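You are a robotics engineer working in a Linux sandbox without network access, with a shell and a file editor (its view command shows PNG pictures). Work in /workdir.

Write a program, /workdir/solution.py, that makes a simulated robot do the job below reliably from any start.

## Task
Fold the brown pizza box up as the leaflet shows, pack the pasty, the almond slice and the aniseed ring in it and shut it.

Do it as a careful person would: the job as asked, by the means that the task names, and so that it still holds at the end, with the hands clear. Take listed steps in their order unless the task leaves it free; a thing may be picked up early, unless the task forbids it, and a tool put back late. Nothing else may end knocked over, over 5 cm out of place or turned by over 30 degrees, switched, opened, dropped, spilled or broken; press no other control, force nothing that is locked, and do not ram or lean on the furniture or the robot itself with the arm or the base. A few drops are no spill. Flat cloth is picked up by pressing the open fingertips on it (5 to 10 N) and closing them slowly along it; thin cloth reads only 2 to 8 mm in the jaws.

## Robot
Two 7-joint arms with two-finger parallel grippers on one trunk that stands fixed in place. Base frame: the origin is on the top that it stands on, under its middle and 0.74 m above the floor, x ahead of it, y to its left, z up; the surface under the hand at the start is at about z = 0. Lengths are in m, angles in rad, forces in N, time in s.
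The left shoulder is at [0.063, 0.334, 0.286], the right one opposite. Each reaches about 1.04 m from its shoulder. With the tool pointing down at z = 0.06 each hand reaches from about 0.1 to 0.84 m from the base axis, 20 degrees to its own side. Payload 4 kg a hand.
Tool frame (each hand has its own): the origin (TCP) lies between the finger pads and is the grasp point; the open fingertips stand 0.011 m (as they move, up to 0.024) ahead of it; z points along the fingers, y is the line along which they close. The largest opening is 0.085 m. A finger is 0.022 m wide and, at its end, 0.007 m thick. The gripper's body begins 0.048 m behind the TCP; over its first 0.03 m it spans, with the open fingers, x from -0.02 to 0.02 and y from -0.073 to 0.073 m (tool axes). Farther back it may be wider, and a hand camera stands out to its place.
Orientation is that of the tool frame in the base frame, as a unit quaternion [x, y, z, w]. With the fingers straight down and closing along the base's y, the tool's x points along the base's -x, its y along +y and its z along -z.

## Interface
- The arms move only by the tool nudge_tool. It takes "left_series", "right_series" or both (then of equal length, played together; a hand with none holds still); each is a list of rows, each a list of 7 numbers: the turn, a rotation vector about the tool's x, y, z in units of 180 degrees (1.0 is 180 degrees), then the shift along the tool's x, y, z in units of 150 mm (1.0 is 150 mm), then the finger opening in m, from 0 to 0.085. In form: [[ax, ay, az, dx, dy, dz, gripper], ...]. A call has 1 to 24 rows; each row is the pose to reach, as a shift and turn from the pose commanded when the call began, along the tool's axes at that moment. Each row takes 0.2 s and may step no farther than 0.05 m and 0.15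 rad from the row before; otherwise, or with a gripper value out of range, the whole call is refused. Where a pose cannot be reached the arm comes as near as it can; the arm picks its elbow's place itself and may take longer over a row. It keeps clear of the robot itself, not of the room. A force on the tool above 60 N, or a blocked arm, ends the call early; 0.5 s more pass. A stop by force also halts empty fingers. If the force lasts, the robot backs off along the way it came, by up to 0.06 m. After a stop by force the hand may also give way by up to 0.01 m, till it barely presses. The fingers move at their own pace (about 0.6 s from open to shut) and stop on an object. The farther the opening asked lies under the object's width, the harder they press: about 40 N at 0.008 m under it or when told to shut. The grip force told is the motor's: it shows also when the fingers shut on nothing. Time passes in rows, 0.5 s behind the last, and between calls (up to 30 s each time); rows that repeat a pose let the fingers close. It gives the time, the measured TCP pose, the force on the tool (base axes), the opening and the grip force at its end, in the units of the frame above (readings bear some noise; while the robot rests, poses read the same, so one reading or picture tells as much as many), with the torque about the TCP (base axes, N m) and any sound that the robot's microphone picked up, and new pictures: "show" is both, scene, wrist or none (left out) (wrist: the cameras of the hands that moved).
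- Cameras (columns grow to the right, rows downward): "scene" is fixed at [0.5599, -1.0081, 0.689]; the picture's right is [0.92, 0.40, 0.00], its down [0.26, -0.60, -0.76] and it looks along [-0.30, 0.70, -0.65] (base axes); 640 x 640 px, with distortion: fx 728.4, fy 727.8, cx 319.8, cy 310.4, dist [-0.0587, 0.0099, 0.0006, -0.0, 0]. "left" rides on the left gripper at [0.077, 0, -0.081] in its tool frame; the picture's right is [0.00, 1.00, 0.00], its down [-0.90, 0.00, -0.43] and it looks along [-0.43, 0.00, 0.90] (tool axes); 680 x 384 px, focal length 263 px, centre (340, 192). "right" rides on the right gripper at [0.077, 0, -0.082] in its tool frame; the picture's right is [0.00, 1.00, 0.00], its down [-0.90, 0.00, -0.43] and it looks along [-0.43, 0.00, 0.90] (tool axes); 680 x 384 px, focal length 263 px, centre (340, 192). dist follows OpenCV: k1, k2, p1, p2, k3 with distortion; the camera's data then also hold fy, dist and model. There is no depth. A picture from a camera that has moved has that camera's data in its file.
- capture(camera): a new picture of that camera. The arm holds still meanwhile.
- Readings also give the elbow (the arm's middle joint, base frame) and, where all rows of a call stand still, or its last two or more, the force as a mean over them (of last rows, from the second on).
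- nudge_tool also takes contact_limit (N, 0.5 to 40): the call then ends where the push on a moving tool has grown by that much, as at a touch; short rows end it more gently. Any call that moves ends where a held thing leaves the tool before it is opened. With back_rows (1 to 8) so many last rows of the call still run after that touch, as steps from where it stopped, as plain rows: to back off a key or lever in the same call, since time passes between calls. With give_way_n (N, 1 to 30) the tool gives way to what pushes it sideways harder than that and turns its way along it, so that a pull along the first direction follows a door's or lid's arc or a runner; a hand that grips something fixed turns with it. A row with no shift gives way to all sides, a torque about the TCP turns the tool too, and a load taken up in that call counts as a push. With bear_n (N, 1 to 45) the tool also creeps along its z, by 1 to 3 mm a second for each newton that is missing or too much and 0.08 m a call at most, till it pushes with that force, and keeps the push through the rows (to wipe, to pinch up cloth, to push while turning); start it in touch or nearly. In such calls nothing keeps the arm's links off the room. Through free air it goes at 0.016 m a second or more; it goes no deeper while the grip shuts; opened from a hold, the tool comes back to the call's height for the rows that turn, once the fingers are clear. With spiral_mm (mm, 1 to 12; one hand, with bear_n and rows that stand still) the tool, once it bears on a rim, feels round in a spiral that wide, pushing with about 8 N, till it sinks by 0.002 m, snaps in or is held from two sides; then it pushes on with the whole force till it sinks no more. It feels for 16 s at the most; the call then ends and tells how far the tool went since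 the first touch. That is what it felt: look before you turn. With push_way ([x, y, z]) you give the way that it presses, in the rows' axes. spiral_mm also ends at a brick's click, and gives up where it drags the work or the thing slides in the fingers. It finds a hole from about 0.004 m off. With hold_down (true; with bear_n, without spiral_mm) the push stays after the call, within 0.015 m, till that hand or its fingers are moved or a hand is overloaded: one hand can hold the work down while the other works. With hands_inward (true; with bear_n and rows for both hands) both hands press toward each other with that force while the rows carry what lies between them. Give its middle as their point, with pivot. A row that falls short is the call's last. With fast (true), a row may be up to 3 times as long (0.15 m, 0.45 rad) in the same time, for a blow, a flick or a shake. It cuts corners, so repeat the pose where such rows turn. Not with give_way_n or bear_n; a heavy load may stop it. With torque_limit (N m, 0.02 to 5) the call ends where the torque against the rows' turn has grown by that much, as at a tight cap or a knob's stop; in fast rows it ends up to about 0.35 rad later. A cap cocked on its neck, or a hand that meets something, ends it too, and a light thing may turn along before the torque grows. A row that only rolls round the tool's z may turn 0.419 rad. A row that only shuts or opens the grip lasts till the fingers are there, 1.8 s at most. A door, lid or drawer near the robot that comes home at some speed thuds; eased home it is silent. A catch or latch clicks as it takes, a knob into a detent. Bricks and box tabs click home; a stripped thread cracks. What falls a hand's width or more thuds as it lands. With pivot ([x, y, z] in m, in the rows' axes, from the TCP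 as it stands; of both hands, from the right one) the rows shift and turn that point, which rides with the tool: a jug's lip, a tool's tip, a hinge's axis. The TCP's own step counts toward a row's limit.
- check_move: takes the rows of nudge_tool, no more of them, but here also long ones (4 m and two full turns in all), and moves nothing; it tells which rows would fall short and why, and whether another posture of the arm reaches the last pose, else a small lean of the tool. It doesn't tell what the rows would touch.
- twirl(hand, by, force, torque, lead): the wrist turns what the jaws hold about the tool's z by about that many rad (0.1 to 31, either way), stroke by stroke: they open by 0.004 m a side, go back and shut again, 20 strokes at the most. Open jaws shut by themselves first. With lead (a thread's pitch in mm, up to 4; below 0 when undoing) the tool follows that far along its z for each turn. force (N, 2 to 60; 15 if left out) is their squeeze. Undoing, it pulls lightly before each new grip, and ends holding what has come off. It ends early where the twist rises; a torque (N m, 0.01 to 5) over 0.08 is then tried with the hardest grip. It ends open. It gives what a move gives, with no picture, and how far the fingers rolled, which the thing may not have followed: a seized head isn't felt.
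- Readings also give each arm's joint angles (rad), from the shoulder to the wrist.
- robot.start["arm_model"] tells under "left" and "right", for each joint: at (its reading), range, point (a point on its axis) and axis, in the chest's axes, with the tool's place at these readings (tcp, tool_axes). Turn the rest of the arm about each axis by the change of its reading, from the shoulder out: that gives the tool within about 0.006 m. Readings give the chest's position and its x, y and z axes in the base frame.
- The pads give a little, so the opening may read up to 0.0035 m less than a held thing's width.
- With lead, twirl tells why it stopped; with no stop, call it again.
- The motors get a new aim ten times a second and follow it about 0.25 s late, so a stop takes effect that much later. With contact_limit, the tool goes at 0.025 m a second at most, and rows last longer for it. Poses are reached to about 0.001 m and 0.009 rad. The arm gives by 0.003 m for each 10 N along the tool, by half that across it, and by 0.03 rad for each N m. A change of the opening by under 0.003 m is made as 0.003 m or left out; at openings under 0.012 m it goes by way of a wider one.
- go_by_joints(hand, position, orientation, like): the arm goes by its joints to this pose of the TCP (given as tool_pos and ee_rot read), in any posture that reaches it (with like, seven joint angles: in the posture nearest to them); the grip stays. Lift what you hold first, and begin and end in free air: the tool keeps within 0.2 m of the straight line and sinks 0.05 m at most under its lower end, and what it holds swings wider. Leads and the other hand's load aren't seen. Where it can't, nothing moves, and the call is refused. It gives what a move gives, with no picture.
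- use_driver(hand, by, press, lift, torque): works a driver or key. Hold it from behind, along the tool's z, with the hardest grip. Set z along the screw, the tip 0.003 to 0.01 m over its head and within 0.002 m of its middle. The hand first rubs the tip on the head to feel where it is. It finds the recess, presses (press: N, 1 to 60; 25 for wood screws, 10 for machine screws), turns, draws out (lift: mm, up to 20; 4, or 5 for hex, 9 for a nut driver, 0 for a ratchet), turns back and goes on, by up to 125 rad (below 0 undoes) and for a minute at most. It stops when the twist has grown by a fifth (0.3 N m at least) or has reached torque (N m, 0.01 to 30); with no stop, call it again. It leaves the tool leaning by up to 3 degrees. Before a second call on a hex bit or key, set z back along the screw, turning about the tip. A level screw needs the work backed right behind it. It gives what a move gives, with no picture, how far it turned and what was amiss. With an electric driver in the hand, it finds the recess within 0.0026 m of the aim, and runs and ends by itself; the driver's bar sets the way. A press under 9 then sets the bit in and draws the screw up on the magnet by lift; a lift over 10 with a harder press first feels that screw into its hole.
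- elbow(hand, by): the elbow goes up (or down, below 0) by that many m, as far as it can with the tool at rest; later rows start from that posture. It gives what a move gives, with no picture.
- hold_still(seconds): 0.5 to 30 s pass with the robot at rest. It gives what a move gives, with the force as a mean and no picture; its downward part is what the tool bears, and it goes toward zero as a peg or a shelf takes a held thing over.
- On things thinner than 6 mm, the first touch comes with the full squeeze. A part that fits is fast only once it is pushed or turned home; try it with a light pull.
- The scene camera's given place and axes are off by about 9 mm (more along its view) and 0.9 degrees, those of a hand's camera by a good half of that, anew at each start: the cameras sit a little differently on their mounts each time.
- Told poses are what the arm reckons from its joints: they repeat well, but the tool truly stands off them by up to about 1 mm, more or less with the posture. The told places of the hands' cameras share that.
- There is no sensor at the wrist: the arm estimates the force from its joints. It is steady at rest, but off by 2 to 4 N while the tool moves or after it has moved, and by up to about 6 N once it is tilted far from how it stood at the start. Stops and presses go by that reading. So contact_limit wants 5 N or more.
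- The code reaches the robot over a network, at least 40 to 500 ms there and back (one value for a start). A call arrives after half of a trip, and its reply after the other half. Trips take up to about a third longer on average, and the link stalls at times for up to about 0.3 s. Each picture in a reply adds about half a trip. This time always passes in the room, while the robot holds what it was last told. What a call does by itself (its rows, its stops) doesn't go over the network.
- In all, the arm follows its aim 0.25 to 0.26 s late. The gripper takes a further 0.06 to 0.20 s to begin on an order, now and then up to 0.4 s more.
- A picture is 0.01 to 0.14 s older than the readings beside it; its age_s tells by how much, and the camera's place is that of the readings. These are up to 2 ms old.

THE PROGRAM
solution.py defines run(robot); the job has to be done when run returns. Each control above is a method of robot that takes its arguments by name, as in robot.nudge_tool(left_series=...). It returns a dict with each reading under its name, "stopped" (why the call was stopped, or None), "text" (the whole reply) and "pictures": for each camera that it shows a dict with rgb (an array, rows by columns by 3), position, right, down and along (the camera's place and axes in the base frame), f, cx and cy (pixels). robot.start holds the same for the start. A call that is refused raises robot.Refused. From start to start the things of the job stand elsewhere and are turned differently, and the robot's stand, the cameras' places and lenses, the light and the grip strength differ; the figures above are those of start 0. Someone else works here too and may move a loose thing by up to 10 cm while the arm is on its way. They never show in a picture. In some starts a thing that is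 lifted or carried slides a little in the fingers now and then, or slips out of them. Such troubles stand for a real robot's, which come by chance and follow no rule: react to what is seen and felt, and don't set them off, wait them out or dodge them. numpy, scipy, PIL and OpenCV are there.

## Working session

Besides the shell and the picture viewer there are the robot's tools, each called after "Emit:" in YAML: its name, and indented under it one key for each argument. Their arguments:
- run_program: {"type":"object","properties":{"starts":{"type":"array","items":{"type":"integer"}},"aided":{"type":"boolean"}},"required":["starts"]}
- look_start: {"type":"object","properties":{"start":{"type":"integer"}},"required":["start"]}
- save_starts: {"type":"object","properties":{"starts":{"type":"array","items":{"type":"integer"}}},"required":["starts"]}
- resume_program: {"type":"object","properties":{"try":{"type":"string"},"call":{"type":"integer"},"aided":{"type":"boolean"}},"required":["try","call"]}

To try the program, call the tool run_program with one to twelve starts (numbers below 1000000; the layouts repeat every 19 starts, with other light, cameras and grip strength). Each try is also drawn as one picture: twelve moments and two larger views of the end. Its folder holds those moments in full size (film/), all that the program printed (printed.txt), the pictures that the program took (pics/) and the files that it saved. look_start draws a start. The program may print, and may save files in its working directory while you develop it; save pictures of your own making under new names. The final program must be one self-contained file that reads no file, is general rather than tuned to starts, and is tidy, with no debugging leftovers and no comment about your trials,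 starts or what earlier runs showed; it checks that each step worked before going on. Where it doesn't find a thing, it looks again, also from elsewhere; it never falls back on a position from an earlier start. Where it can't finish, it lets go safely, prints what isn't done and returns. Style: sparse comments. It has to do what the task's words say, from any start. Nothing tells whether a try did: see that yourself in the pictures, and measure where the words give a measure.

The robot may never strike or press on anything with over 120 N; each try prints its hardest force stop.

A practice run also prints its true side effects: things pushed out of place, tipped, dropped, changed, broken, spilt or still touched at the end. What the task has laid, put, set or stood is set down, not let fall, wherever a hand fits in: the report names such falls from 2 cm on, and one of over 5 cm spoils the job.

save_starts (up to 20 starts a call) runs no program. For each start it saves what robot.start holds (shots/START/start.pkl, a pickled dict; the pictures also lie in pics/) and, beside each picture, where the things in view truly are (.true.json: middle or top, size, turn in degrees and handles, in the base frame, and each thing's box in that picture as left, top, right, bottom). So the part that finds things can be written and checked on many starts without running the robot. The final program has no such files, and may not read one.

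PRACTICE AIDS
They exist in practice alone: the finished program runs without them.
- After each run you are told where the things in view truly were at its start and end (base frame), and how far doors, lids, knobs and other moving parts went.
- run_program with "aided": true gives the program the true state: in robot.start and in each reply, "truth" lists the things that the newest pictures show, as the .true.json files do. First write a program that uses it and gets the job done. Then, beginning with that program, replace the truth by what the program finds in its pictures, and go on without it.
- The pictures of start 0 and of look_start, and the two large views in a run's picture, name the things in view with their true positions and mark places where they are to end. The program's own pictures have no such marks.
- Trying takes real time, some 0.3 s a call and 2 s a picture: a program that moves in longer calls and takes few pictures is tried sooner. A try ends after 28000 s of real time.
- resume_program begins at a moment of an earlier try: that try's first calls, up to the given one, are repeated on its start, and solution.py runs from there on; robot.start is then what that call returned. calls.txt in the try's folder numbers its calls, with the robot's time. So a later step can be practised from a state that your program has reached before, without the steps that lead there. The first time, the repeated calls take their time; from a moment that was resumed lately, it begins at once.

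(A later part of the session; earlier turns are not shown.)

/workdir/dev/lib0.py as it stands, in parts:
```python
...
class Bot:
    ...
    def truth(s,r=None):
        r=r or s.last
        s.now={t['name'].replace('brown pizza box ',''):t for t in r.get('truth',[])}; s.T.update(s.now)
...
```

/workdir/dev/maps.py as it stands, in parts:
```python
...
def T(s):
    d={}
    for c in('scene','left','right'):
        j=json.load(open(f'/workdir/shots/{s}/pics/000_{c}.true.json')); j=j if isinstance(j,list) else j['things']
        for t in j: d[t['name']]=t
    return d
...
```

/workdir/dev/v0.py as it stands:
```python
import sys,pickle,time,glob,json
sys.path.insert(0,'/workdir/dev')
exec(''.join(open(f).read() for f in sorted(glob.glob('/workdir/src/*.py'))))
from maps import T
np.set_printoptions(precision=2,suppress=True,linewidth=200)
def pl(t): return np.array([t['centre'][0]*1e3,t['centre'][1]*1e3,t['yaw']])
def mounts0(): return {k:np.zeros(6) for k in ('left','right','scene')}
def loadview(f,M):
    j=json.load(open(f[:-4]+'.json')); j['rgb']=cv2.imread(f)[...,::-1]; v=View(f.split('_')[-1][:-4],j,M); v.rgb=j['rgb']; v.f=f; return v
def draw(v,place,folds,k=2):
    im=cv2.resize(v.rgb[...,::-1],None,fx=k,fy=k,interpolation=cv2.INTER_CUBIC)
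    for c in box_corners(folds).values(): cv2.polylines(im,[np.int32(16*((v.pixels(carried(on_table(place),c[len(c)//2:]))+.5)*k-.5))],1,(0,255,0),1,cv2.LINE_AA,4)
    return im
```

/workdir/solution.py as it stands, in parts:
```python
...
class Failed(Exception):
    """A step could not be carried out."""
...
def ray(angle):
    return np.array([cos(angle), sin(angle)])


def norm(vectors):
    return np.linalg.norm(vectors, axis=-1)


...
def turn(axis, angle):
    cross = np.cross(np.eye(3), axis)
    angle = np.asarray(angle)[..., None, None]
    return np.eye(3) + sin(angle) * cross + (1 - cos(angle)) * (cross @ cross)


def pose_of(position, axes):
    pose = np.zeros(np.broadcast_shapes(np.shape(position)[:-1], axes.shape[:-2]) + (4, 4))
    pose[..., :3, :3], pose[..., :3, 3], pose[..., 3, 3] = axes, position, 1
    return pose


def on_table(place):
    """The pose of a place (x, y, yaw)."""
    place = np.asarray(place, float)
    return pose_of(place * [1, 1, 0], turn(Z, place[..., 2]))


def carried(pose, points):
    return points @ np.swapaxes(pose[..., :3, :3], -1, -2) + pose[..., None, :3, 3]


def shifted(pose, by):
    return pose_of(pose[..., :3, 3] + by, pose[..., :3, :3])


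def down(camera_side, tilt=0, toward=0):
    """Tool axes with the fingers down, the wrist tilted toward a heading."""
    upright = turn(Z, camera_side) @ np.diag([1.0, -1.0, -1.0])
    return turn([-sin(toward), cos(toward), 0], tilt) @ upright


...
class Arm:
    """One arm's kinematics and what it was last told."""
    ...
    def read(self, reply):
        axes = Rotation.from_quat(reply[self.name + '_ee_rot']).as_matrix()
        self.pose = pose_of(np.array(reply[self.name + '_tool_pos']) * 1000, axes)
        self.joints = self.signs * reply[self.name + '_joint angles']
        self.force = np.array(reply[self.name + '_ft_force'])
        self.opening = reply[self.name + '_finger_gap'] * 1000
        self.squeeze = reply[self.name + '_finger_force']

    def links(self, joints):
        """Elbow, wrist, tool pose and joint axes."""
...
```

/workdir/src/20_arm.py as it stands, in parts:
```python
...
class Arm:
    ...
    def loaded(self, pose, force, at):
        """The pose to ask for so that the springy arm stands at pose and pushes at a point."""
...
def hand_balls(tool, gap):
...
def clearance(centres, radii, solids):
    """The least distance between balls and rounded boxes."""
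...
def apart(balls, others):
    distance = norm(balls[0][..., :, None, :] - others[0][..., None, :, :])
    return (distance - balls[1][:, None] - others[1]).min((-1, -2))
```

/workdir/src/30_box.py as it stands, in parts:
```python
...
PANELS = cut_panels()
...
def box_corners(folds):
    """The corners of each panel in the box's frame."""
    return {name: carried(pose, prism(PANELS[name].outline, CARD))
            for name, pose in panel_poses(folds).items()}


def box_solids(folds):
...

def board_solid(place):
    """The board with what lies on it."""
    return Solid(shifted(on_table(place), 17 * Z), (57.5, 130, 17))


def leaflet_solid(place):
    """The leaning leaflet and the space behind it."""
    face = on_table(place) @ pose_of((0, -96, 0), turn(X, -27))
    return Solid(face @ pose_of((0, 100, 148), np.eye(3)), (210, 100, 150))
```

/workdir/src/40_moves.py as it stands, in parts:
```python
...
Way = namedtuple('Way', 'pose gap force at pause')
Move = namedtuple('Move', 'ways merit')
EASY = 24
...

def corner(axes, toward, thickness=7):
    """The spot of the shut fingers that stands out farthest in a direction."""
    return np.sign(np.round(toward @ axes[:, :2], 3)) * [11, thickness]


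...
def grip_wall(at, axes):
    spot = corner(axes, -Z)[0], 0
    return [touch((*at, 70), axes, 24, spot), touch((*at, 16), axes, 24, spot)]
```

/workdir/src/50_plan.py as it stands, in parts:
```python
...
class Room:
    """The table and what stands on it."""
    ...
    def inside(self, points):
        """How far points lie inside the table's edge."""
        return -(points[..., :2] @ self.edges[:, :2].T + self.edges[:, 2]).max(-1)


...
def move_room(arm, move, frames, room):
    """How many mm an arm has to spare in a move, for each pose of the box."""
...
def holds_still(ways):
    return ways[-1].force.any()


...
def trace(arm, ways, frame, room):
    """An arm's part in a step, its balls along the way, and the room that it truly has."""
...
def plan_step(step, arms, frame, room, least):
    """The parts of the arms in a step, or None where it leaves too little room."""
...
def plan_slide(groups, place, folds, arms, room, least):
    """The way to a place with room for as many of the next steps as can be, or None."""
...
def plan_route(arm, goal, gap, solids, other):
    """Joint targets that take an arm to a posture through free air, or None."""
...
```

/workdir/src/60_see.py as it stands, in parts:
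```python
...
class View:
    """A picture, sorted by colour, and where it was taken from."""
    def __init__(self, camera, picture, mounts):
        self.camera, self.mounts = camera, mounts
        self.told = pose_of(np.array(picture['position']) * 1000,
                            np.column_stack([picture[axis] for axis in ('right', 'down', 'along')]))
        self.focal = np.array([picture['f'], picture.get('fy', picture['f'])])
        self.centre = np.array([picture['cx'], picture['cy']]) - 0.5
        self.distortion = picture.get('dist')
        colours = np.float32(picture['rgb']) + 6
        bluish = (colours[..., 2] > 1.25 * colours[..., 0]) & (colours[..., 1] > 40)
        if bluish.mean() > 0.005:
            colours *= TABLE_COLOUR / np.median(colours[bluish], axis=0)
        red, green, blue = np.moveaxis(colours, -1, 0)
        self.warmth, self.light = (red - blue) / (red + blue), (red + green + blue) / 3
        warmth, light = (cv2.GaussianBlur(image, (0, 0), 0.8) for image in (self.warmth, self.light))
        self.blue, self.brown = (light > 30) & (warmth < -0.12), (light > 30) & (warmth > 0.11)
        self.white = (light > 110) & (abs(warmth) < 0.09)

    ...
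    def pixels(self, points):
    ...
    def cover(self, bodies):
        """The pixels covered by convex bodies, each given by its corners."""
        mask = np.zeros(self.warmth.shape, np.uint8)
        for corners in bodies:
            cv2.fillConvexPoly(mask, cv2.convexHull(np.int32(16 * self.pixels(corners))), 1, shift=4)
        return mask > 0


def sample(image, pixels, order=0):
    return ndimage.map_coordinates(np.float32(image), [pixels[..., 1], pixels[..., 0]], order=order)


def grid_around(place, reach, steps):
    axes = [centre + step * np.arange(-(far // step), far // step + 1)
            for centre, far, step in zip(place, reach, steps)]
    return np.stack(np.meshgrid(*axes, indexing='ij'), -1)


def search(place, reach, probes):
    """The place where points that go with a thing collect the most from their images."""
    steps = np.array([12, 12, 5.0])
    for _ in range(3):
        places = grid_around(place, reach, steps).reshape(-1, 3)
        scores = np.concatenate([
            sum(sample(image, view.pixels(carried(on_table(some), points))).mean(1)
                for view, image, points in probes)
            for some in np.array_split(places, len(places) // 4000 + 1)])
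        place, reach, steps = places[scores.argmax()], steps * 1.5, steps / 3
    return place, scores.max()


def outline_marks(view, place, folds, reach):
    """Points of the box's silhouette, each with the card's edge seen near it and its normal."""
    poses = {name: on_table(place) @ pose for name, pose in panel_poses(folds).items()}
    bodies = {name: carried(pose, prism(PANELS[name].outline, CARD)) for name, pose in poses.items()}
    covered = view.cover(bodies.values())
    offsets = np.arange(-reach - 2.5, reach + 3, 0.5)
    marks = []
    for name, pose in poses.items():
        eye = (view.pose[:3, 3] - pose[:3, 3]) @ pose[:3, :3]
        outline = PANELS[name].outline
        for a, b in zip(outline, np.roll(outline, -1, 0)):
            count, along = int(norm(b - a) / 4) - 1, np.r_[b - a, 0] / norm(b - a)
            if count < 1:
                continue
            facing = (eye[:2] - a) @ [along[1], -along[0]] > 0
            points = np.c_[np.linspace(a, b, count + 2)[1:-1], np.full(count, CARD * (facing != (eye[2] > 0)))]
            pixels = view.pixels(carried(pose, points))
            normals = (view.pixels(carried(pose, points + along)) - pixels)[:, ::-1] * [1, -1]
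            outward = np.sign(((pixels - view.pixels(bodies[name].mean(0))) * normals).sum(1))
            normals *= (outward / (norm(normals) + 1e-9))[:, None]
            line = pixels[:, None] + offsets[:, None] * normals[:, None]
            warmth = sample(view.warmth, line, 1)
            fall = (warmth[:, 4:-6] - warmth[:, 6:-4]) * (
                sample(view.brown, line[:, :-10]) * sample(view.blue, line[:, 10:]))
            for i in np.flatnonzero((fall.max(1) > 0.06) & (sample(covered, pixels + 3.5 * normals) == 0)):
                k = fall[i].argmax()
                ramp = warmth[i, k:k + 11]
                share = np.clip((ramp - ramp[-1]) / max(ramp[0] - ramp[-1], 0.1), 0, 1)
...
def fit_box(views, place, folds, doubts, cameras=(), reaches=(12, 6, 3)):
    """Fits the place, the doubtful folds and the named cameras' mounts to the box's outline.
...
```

```bash
cd /workdir
python3 - <<'E'
s=open('src/60_see.py').read()
a=s.index("def search("); b=s.index("def outline_marks")
s=s[:a]+'''def search(place, reach, probes):
    """The place where the points that go with a thing collect the most from their images."""
    reach = np.array(reach, float)
    steps = reach / 18
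    while steps[0] > 0.2:
        places = grid_around(place, reach, steps).reshape(-1, 3)
        scores = np.concatenate([
            sum(sample(image, view.pixels(carried(on_table(some), points))).mean(1)
                for view, image, points in probes)
            for some in np.array_split(places, len(places) // 4000 + 1)])
        best = places[scores >= scores.max() - 1e-6]
        place, reach, steps = best[norm(best - np.median(best, 0)).argmin()], steps * 1.7, steps / 3
    return place, scores.max()


def rectangle(x, y, z, spacing):
    """Points round a rectangle with these half lengths."""
    ring = np.array([(x, y, z), (-x, y, z), (-x, -y, z), (x, -y, z)], float)
    return np.vstack([np.linspace(a, b, int(norm(b - a) / spacing) + 1, endpoint=False)
                      for a, b in zip(ring, np.roll(ring, 1, 0))])


def box_cover(view, place, folds):
    return view.cover(carried(on_table(place), corners) for corners in box_corners(folds).values())


def search_box(views, near, reach, folds):
    corners = box_corners(folds)
    card = np.vstack([0.8 * c[:len(c) // 2] + 0.2 * c.mean(0) for c in corners.values()])
    hull = cv2.convexHull(np.float32(np.vstack(list(corners.values()))[:, :2]))[:, 0]
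    beside = np.array([[*(p + 28 * p / norm(p)), 0] for a, b in zip(hull, np.roll(hull, 1, 0))
                       for p in np.linspace(a, b, int(norm(b - a) / 50) + 1, endpoint=False)])
    return search(near, reach, [probe for view in views for probe in (
        (view, 1.0 * view.card - view.blue, card), (view, 1.0 * view.blue - view.card, beside))])[0]


def search_room(views, place):
    """The table's outline, the board and the leaflet, seen round the flat blank."""
    cells = grid_around(place * [1, 1, 0], (1200, 1200, 0), (6, 6, 1))[:, :, 0]
    blue = ndimage.binary_opening(sum(sample(view.blue, view.pixels(cells)) for view in views), iterations=2)
    patches = ndimage.label(blue | (norm(cells[..., :2] - place[:2]) < 250))[0]
    top = cells[blue & (patches == patches[len(cells) // 2, len(cells) // 2])]
    if len(top) < 3000:
        raise Failed('the table is not in sight')
    table = cv2.approxPolyDP(cv2.convexHull(np.float32(top[:, :2])), 6, True)[:, 0]
    face = leaflet_solid((0, 0, 0)).pose @ pose_of(-100 * Y, turn(X, 90))
    board, leaflet = [], []
    for view in views:
        blank = box_cover(view, place, {})
        wood, ground = 1.0 * (view.brown & ~blank), 1.0 * (view.blue | blank & view.brown)
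        board += [(view, wood - ground - view.white, rectangle(52, 124, 12, 30)),
                  (view, ground - wood, rectangle(65, 138, 6, 30))]
        leaflet += [(view, view.white - 2 * ground, carried(face, rectangle(200, 138, 0, 50))),
                    (view, ground - view.white / 2, carried(face, rectangle(220, 158, 0, 50)))]
    (board, board_score), (leaflet, leaflet_score) = (
        search(place, (600, 600, 90), board), search(place, (600, 600, 180), leaflet))
    if min(board_score, leaflet_score) < 0.8:
        raise Failed('the board or the leaflet is not in sight')
    return Room(np.float64(table), board, leaflet)


'''+s[b:]
s=s.replace('''        self.white = (light''','''        self.card = self.brown & (warmth < 0.27)
        self.white = (light''')
s=s.replace('''    return ndimage.map_coordinates(np.float32(image), [pixels[..., 1], pixels[..., 0]], order=order)''','''    return ndimage.map_coordinates(image, [pixels[..., 1], pixels[..., 0]], np.float32, order)''')
s+='''def scan_folds(views, place, folds, names, room):
    """Tries folds over their whole range, for the one that covers the card and no table."""
    evidence = []
    for view in views:
        rows, columns = np.indices(view.warmth.shape)
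        rays = np.dstack([(np.dstack([columns, rows]) - view.centre) / view.focal, np.ones_like(rows)])
        rays = rays @ view.pose[:3, :3].T
        ground = view.pose[:3, 3] + rays * view.pose[2, 3] / np.maximum(-rays[..., 2:], 0.01)
        bare = (room.inside(ground) > 5) & ~view.cover([solid_corners(board_solid(room.board))])
        evidence.append(1.0 * (view.brown & bare) - view.blue)
    for name in names * min(len(names), 2):
        angles = np.arange(-40 if 'ear' in name else 0, 126, 6)
        scores = np.array([sum(image[box_cover(view, place, folds | {name: angle})].sum()
                               for view, image in zip(views, evidence)) for angle in angles])
        bias = (3 + 0.002 * np.ptp(scores)) * abs(angles - folds[name])
        folds = folds | {name: angles[(scores - bias).argmax()]}
    return folds


def misfit(views, place, folds):
    """The share of the box's pixels that show the table instead."""
    inner = [ndimage.binary_erosion(box_cover(view, place, folds), iterations=3) for view in views]
    return (sum(view.blue[mask].sum() for view, mask in zip(views, inner))
            / max(1, sum(view.brown[mask].sum() for view, mask in zip(views, inner))))


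'''
open('src/60_see.py','w').write(s)
s=open('src/30_box.py').read()
s=s.replace('''def board_solid(''','''def solid_corners(solid):
    return carried(solid.pose, np.array(list(itertools.product((-1, 1), repeat=3))) * solid.half)


def board_solid(''')
open('src/30_box.py','w').write(s)
E
cat > src/70_rig.py <<'E'
# ---------------------------------------------------------------- the robot

TABLE_TOP = Solid(pose_of(-500 * Z, np.eye(3)), (3000, 3000, 500))


class Slipped(Failed):
    """What a hand was carrying has left it."""


class Rig:
    """Moves the arms and takes the pictures."""

    def __init__(self, robot):
        self.robot = robot
        self.arms = [Arm(name, robot.start) for name in ('left', 'right')]
        self.mounts = {camera: np.zeros(6) for camera in ('left', 'right', 'scene')}
        self.clicks = 0

    def other(self, arm):
        return self.arms[arm is self.arms[0]]

    def views(self, *cameras):
        return [View(camera, self.robot.capture(camera=camera)['pictures'][camera], self.mounts)
                for camera in cameras or self.mounts]

    def note(self, reply):
        self.clicks += sum(line.count('click') for line in re.findall('heard:.*', reply['text']))
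        for arm in self.arms:
            arm.read(reply)
            if reply['stopped'] or arm.name + ' hand out of reach' in reply['text']:
                arm.aim = arm.pose
        return reply

    def play(self, tracks, frame=np.eye(4), stride=30, carrying=False):
        """Takes one or both arms through waypoints, which are given in a frame."""
        now = {arm: (arm.aim, arm.gap) for arm in self.arms}
        rows = []
        for ways in zip(*tracks.values()):
            legs = {}
            for arm, way in zip(tracks, ways):
                start = now[arm][0]
                end = arm.loaded(frame @ way.pose, frame[:3, :3] @ way.force, carried(frame, way.at[None])[0])
                twist = Rotation.from_matrix(start[:3, :3].T @ end[:3, :3]).as_rotvec()
                legs[arm] = start, (end - start)[:3, 3], twist, way.gap
            count = 1 + int(max(max(norm(shift) / stride, norm(twist) / 0.12) for _, shift, twist, _ in legs.values()))
            for part in np.arange(1, count + 1) / count:
                for arm, (start, shift, twist, gap) in legs.items():
                    axes = start[:3, :3] @ Rotation.from_rotvec(part * twist).as_matrix()
                    now = now | {arm: (pose_of(start[:3, 3] + part * shift, axes), gap)}
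                rows.append(now)
            rows += [now] * round(5 * ways[0].pause)
        while rows:
            batch, rows = rows[:24], rows[24:]
            reply = self.send(batch, [arm for arm in self.arms if arm in tracks or arm.aim is not now[arm][0]])
            if 'held thing left' in (reply['stopped'] or ''):
                if carrying:
                    raise Slipped('it slipped from the fingers')
                rows = batch[int(re.search(r'row (\d+)', reply['stopped'])[1]) - 1:] + rows
            elif reply['stopped'] or 'out of reach' in reply['text']:
                raise Failed(reply['stopped'] or re.search('.*out of reach.*', reply['text'])[0])

    def send(self, rows, arms):
        series = {}
        for arm in arms:
            changes = np.linalg.inv(arm.aim) @ [row[arm][0] for row in rows]
            series[arm.name + '_series'] = np.c_[
                Rotation.from_matrix(changes[:, :3, :3]).as_rotvec() / np.pi, changes[:, :3, 3] / 150,
                [np.clip(row[arm][1], 0, 85) / 1000 for row in rows]].tolist()
        reply = self.robot.nudge_tool(**series)
        for arm in arms:
            arm.aim, arm.gap = rows[-1][arm]
        return self.note(reply)

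    def nudge(self, arm, by=(0, 0, 0), gap=None, **options):
        way = Way(shifted(arm.aim, by), arm.gap if gap is None else gap, np.zeros(3), np.zeros(3), 0)
        self.play({arm: [way]}, **options)

    def swing(self, arm, joints):
        pose = arm.links(joints)[2]
        reply = self.robot.go_by_joints(
            hand=arm.name, position=(pose[:3, 3] / 1000).tolist(), like=(joints * arm.signs).tolist(),
            orientation=Rotation.from_matrix(pose[:3, :3]).as_quat().tolist())
        arm.aim = pose
        if self.note(reply)['stopped']:
            raise Failed(reply['stopped'])

    def travel(self, arm, joints, gap, solids):
        """Takes one arm to a posture if a way is free, and tells whether it did."""
        other = self.other(arm)
        route = plan_route(arm, joints, min(gap, arm.gap), solids + [TABLE_TOP],
                           other.balls(other.joints, other.gap))
        if route is None:
            return False
        if gap < arm.gap:
            self.nudge(arm, gap=gap)
        for target in route:
            if abs(arm.links(target)[2] - arm.aim).max() > 0.02 or abs(target - arm.joints).max() > 0.25:
                self.swing(arm, target)
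        if gap > arm.gap:
            self.nudge(arm, gap=gap)
        return True

    def bring(self, goals, solids):
        """Takes arms to their postures and gaps; one that has no goal goes to rest."""
        waiting = {arm: (arm.rest, arm.gap) for arm in self.arms if arm not in goals} | goals
        for attempt in range(4):
            waiting = {arm: goal for arm, goal in waiting.items() if not self.travel(arm, *goal, solids)}
            if not waiting:
                return
            if attempt:
                other = self.other(next(iter(waiting)))
                waiting.setdefault(other, (other.joints, other.gap))
                self.travel(other, other.rest, other.gap, solids)
        raise Failed('the arms find no free way')


E
cat > src/80_job.py <<'E'
# ---------------------------------------------------------------- the job

class Job:
    def __init__(self, robot):
        self.rig = Rig(robot)
        self.arms = self.rig.arms
        self.troubles = (Failed, robot.Refused)
        self.place, self.room = None, None
        self.folds = dict.fromkeys(list(PANELS)[1:], 0)

    @property
    def frame(self):
        return on_table(self.place)

    @property
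    def solids(self):
        return self.room.solids + box_solids(self.folds)

    def viewpoints(self, arm, target, height, solids):
        """Postures from which a hand's camera looks down on a point, the most upright first."""
        poses = []
        for tilt, aside, toward, side in itertools.product((15, 0), (0, 70, 140, 220), range(0, 360, 45),
                                                           range(0, 360, 30)):
            axes = down(side, -tilt, side)
            camera = np.array([*target[:2] + aside * ray(toward), height])
            poses.append((aside - tilt, pose_of(camera - axes @ (77, 0, -82), axes)))
        joints, spare = arm.posture(np.array([pose for _, pose in sorted(poses, key=lambda pair: pair[0])]))
        balls, other = arm.balls(joints, 85), self.rig.other(arm)
        spare = np.min([2 * spare, clearance(*balls, solids), apart(balls, other.balls(other.rest, 85))], 0)
        if spare.max() < 30:
            raise Failed('there is no place to look from')
        return joints[spare >= 30]

    def look_from(self, arm, target, height, solids, roll=None):
        postures = self.viewpoints(arm, target, height, solids)
        roll = arm.joints[6] if roll is None else roll
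        posture = postures[(abs(postures[:, 6] - roll) + np.linspace(0, 2, len(postures))).argmin()]
        self.rig.bring({arm: (posture, 85)}, solids)
        return self.rig.views(arm.name)

    def survey(self):
        """Finds everything on the table, and from the flat blank how the cameras truly sit."""
        rig = self.rig
        views = [View(camera, picture, rig.mounts) for camera, picture in rig.robot.start['pictures'].items()]
        middle = np.mean([arm.pose[:3, 3] for arm in self.arms], 0) * [0.6, 1, 0]
        for arm in self.arms:
            rig.nudge(arm, max(0, 310 - arm.pose[2, 3]) * Z)
        unknown = ROBOT_BODY + [TABLE_TOP._replace(pose=shifted(TABLE_TOP.pose, 265 * Z))]
        rig.bring({}, unknown)
        views += rig.views()
        self.place = search_box(views, middle, (500, 650, 180), self.folds)
        for arm in self.arms:
            for roll in (-1.3, 1.3):
                views += self.look_from(arm, self.frame @ (0, 70, 0, 1), 440, unknown, roll)
        self.place = search_box(views[-4:], self.place, (300, 300, 180), self.folds)
        self.place, _, _ = fit_box(views, self.place, self.folds, {}, list(rig.mounts), (16, 8, 4))
        self.room = search_room(views[3:], self.place)
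        for arm in self.arms[::-1]:
            views += self.look_from(arm, self.frame @ (0, 30, 0, 1), 240, self.solids, 0)
        self.place, _, doubt = fit_box(views, self.place, self.folds, {}, list(rig.mounts), (8, 4, 3))
        if doubt > 1 or misfit(views[3:], self.place, self.folds) > 0.02:
            raise Failed('the flat box is not in sight')

    def measure(self, views, folds, names=()):
        """Updates the box's place and folds; the named folds may be anywhere."""
        doubts = {name: 20 if name in names else 4 for name, angle in folds.items() if angle or name in names}
        place = self.place
        for arm in [None, *sorted(self.arms, key=lambda arm: norm(arm.pose[:2, 3] - place[:2]))]:
            if arm:
                views = views + self.look_from(arm, self.frame @ (0, 70, 0, 1), 400, self.solids)
                if misfit(views, self.place, folds) > 0.03:
                    place = search_box(views, self.place, (160, 160, 60), folds)
            found = scan_folds(views, place, folds, list(names), self.room) if names else folds
            fitted, found, doubt = fit_box(views, place, found, doubts)
            if doubt < 0.6 and misfit(views, fitted, found) < 0.01:
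                self.place, self.folds = fitted, found
                return
        raise Failed('the box is not in sight')

    def slide(self, places):
        """Moves the box along by one of its walls, taking a new hold where need be."""
        walls = [((side * 86, y), 90) for side, name in SIDES.items() for y in (0, 50, -50)
                 if self.folds[name + ' side'] > 75]
        walls += [((x, -88), 0) for x in (0, 45, -45) if self.rig.clicks]
        grips = [Move(grip_wall(at, down(side + flip) @ turn(Y, lean)), EASY - abs(lean) / 5)
                 for at, side in walls for flip in (0, 180) for lean in (0, 20, -20, 35, -35)]
        raised = [solid for solid in box_solids(self.folds) if solid.pose[2, 3] > 45]
        grips = [grip for grip in grips
                 if all(clearance(*hand_balls(way.pose, way.gap), raised) > 8 for way in grip.ways)]
        while len(places) > 1:
            frames, options = on_table([self.place, *places[1:]]), []
            for arm, grip in itertools.product(self.arms, grips):
                spare = np.minimum.accumulate(move_room(arm, grip, frames, self.room))
                options += [(int((spare > 4).sum()), spare[spare > 4][-1], arm, grip)] if spare[1] > 4 else []
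            best = 1, 0, None
            for count, spare, arm, grip in sorted(options, key=lambda option: option[:2], reverse=True)[:12]:
                above, grasp = grip.ways
                ways = [moved(above, frames[0]), *(moved(grasp, frame) for frame in frames[:count])]
                part, _, left = trace(arm, ways, np.eye(4), self.room)
                count = int((np.minimum.accumulate(left) > 2).sum()) - 1
                spare = min(spare, left[:count + 1].min(initial=EASY)) - abs(part.joints - arm.joints).max()
                best = max(best, (count, spare, part), key=lambda option: option[:2])
            count, _, part = best
            if not part:
                raise Failed('no hand can move the box')
            self.rig.bring({part.arm: (part.joints, part.ways[0].gap)}, self.solids)
            self.rig.play({part.arm: part.ways[1:2]})
            self.rig.nudge(part.arm, gap=0)
            self.rig.play({part.arm: [way._replace(pose=shifted(way.pose, Z), gap=0)
                                      for way in part.ways[1:count + 1]]}, stride=12)
            self.place, places = places[count - 1], places[count - 1:]
            self.rig.nudge(part.arm, gap=part.ways[0].gap)
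            self.rig.nudge(part.arm, 60 * Z)
            self.measure(self.rig.views(part.arm.name, 'scene'), self.folds)

    def choose(self, groups):
        """The next step and the arms' parts in it; the box is moved where there is no room."""
        can_slide = max(self.folds[name + ' side'] for name in SIDES.values()) > 75
        for least, slide in itertools.product((13, 8, 3), (can_slide, False)):
            for make in groups[0]:
                step = make(self.folds)
                if parts := plan_step(step, self.arms, self.frame, self.room, least):
                    return make, step, parts
            if slide:
                places = plan_slide(groups, self.place, self.folds, self.arms, self.room, least + 2)
                if places is not None:
                    self.slide(places)
        raise Failed('there is no room to ' + step.name)

    def attempt(self, step, parts):
        """Carries a step out and tells whether it worked."""
        rig, planned = self.rig, self.place
        rig.bring({part.arm: (part.joints, part.ways[0].gap) for part in parts}, self.solids)
        self.measure(rig.views(), self.folds)
        if norm((self.place - planned) * [1, 1, 3]) > 10:
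            return False
        if holds_still(parts[-1].ways):
            work, hold = parts
            rig.play({hold.arm: hold.ways}, self.frame)
            rig.play({work.arm: work.ways}, self.frame)
            rig.play({hold.arm: hold.ways[::-1]}, self.frame)
        else:
            rig.play({part.arm: part.ways for part in parts}, self.frame)
        self.folds = step.stages[-1]
        self.measure(rig.views(), self.folds, sorted({name for names in step.wanted for name in names}))
        return all(low <= sum(self.folds[name] for name in names) <= high
                   for names, (low, high) in step.wanted.items())

    def work(self, groups):
        groups, misses = [list(group) for group in groups], 0
        while groups:
            make, step, parts = self.choose(groups)
            if self.attempt(step, parts):
                groups[0].remove(make)
                groups, misses = [group for group in groups if group], 0
            elif (misses := misses + 1) == 3:
                raise Failed('could not ' + step.name)


def run(robot):
    job = Job(robot)
    job.survey()
    job.work(FOLDING)
    job.work(SHUTTING)
E
python3 - <<'E'
s=open('/workdir/src/40_moves.py').read()
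s=s.replace('''def corner(''','''def moved(way, frame):
    return way._replace(pose=frame @ way.pose, force=frame[:3, :3] @ way.force,
                        at=carried(frame, way.at[None])[0])


def corner(''',1)
open('/workdir/src/40_moves.py','w').write(s)
s=open('/workdir/src/70_rig.py').read()
s=s.replace('''                start = now[arm][0]
                end = arm.loaded(frame @ way.pose, frame[:3, :3] @ way.force, carried(frame, way.at[None])[0])
''','''                way = moved(way, frame)
                start, end = now[arm][0], arm.loaded(way.pose, way.force, way.at)
''')
open('/workdir/src/70_rig.py','w').write(s)
E
cat > dev/trace.py <<'E'


# ======== development tracing (not part of the final program)
import pickle as _pk, traceback as _tb
np.set_printoptions(precision=1, suppress=True, linewidth=220)
_SH={'inner wall':'iw','rim':'wt','front wall':'fw','right front ear':'rfe','left front ear':'lfe','right back ear':'rbe','left back ear':'lbe','right side':'rs','left side':'ls','back wall':'bw','lid':'lid','flap':'flap','right wing':'rw','left wing':'lw'}
_TN={'wall top':'rim','lid flap':'flap','right lid wing':'right wing','left lid wing':'left wing'}
class _Spy:
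    def __init__(s, robot):
        s.r=robot; s.start=robot.start; s.Refused=robot.Refused; s.log=[]; s.n=0; s.t=0; s.truth={}; s.lines=[]; s.snaps=[]; s.pics=0
    def __getattr__(s, name):
        def call(**kw):
            s.n+=1
            try: r=getattr(s.r,name)(**kw)
            except s.Refused as e: s.say('REFUSED',name,e); raise
            s.t=r.get('t',s.t); s.pics+=name=='capture'
            tr={_TN.get(n:=t['name'].replace('brown pizza box ',''),n):t|{'n':s.n} for t in r.get('truth',[])}; s.truth.update(tr)
            s.log.append({k:v for k,v in r.items() if k not in('pictures','truth')}|{'call':name,'kw':kw,'n':s.n,'truth':tr})
            ex=[l for l in r['text'].split('\n') if any(k in l for k in ('stopped','reach','heard'))]
            if ex: s.say('  !',*[l[:150] for l in ex])
            return r
        return call
    def say(s,*a):
        s.lines.append(f'#{s.n} {s.t:.0f}s '+' '.join(map(str,a))); open('trace.txt','w').write('\n'.join(s.lines)+'\n')
    def true_place(s):
        P={'right side':(86.5,0),'left side':(-86.5,0),'front wall':(0,-91.5),'back wall':(0,91.5)}; fresh={n:t for n,t in s.truth.items() if t['n']>s.n-4}
        A=[complex(*v) for n,v in P.items() if n in fresh]; Q=[complex(*fresh[n]['pivot'][:2])*1e3 for n in P if n in fresh]
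        if len(A)<2: return None,fresh
        A=np.array(A);Q=np.array(Q); a=np.angle(np.sum((Q-Q.mean())*np.conj(A-A.mean()))); o=Q.mean()-A.mean()*np.exp(1j*a)
        return np.array([o.real,o.imag,np.degrees(a)]),fresh
def _state(job):
    s=job.rig.robot; p,fresh=s.true_place()
    return f"{job.place} err{(job.place-p) if p is not None else ''} "+' '.join(f"{_SH[n]}={a:.0f}"+(f"({fresh[n]['now']:.0f})" if n in fresh and abs(fresh[n]['now']-a)>1.5 else '') for n,a in job.folds.items() if a or n in fresh and abs(fresh[n]['now'])>2)
def _wrap(name,before=None,after=None):
    f=getattr(Job,name)
    def g(job,*a,**k):
        if before: before(job,*a,**k)
        try: r=f(job,*a,**k)
        except Exception as e: job.rig.robot.say('  EXC in',name,repr(e)[:200]); raise
        if after: after(job,r,*a,**k)
        return r
    setattr(Job,name,g)
def _snap(job,tag,**more):
    s=job.rig.robot
    s.snaps.append(dict(tag=tag,n=s.n,pics=s.pics,place=job.place.tolist(),folds={k:float(v) for k,v in job.folds.items()},mounts={k:v.tolist() for k,v in job.rig.mounts.items()},room=[job.room.table.tolist(),job.room.board.tolist(),job.room.leaflet.tolist()],clicks=job.rig.clicks,true=s.true_place(),**more))
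    _pk.dump((s.log,s.snaps),open('log.pkl','wb'))
def _way(p): w=p.ways[len(p.ways)//2]; z=w.pose[:3,2]; return f"{p.arm.name[0]}:at{p.ways[0].at[:2].round()} tilt{np.degrees(np.arccos(-z[2])):.0f}@{np.degrees(np.arctan2(-z[1],-z[0])):.0f} cam{np.degrees(np.arctan2(w.pose[1,0],w.pose[0,0])):.0f}"
_wrap('survey',after=lambda j,r:(j.rig.robot.say('SURVEY',_state(j),'board',j.room.board,'leaflet',j.room.leaflet,*j.rig.mounts.values()),_snap(j,'survey')))
_wrap('choose',before=lambda j,g:_snap(j,'choose',left=[[m(j.folds).name for m in x] for x in g]))
_wrap('attempt',before=lambda j,st,parts:j.rig.robot.say('STEP',st.name,*map(_way,parts)),after=lambda j,r,*a:j.rig.robot.say('   ',r,_state(j)))
_wrap('slide',before=lambda j,p:j.rig.robot.say('SLIDE',p[-1],len(p)),after=lambda j,r,*a:j.rig.robot.say('   ',_state(j)))
_wrap('measure',before=lambda j,v,f,names=():_snap(j,'measure',views=len(v),guess={k:float(x) for k,x in f.items()},names=list(names)),after=lambda j,r,*a:_snap(j,'measured'))
_wrap('look_from',before=lambda j,arm,t,h,*a:j.room and any(j.folds.values()) and j.rig.robot.say('  look',arm.name,h))
_run=run
def run(robot):
    spy=_Spy(robot)
    try: _run(spy)
    except Exception: spy.say(_tb.format_exc()[-700:])
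    _pk.dump((spy.log,spy.snaps),open('log.pkl','wb'))
E
cat > dev/build.sh <<'E'
cd /workdir; cat src/*.py "$@" dev/trace.py > solution.py
E
cat > dev/x1.py <<'E'
def run(robot):
    job=Job(robot); job.survey(); L,R=job.arms
    for arm,t in ((R,(70,-120)),(R,(-40,-120)),(R,(70,110)),(L,(70,170)),(L,(60,290)),(L,(-60,290))):
        job.look_from(arm,job.frame@(*t,0,1),170,job.solids)
    job.work(FOLDING[:2])
E
sh dev/build.sh dev/x1.py
cat > /tmp/t.py <<'E'
exec(open('/workdir/dev/v0.py').read())
for s in (17,4):
    M=mounts0(); V=[loadview(f,M) for f in sorted(glob.glob(f'runs/036_start{s}/pics/*.png'))]; d=T(s); t=time.time()
    p=search_box(V[:4]+V[-1:],np.array([280,-330,0]),(500,650,180),{}); print(p,pl(d['brown pizza box']),time.time()-t)
    p,_,_=fit_box(V,p,{},{},list(M),(16,8,4)); r=search_room(V[4:11],p); print(p,misfit(V,p,{}),r.board,pl(d['baking board']),r.leaflet,pl(d['brown pizza box leaflet']),r.table.ravel().round(),time.time()-t)
E
python3 /tmp/t.py
```

```text
[  53.66  -18.82 -180.99] [  60. -160.   -5.] 2.1669349670410156
[  69.49   -5.92 -180.33] 0.04066228921707642 [ 275.25 -481.64  -97.36] [ 273. -482.   82.] [411.46 -50.78 -89.22] [412. -47. -89.] [ 237.  582.  135.  582.  -51.  378. -183.   78. -195.   30.  -51. -588.  -39. -600.  621. -594.  639. -570.  639.  252.  603.  300.] 6.692471027374268
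[ 271.77 -447.7    71.48] [ 279. -443.   69.] 1.771252155303955
[ 279.83 -440.6    68.9 ] 0.00022380584569951608 [ 480.25 -603.15  133.71] [ 482. -607.  134.] [ 563.37 -210.97  -53.94] [ 562. -206.  -54.] [ 856. -405.  838. -279.  508.  111.  124.  495.  -50.  369. -182.  249. -218.  207. -338.  -21.  448. -807.] 5.791399002075195
```

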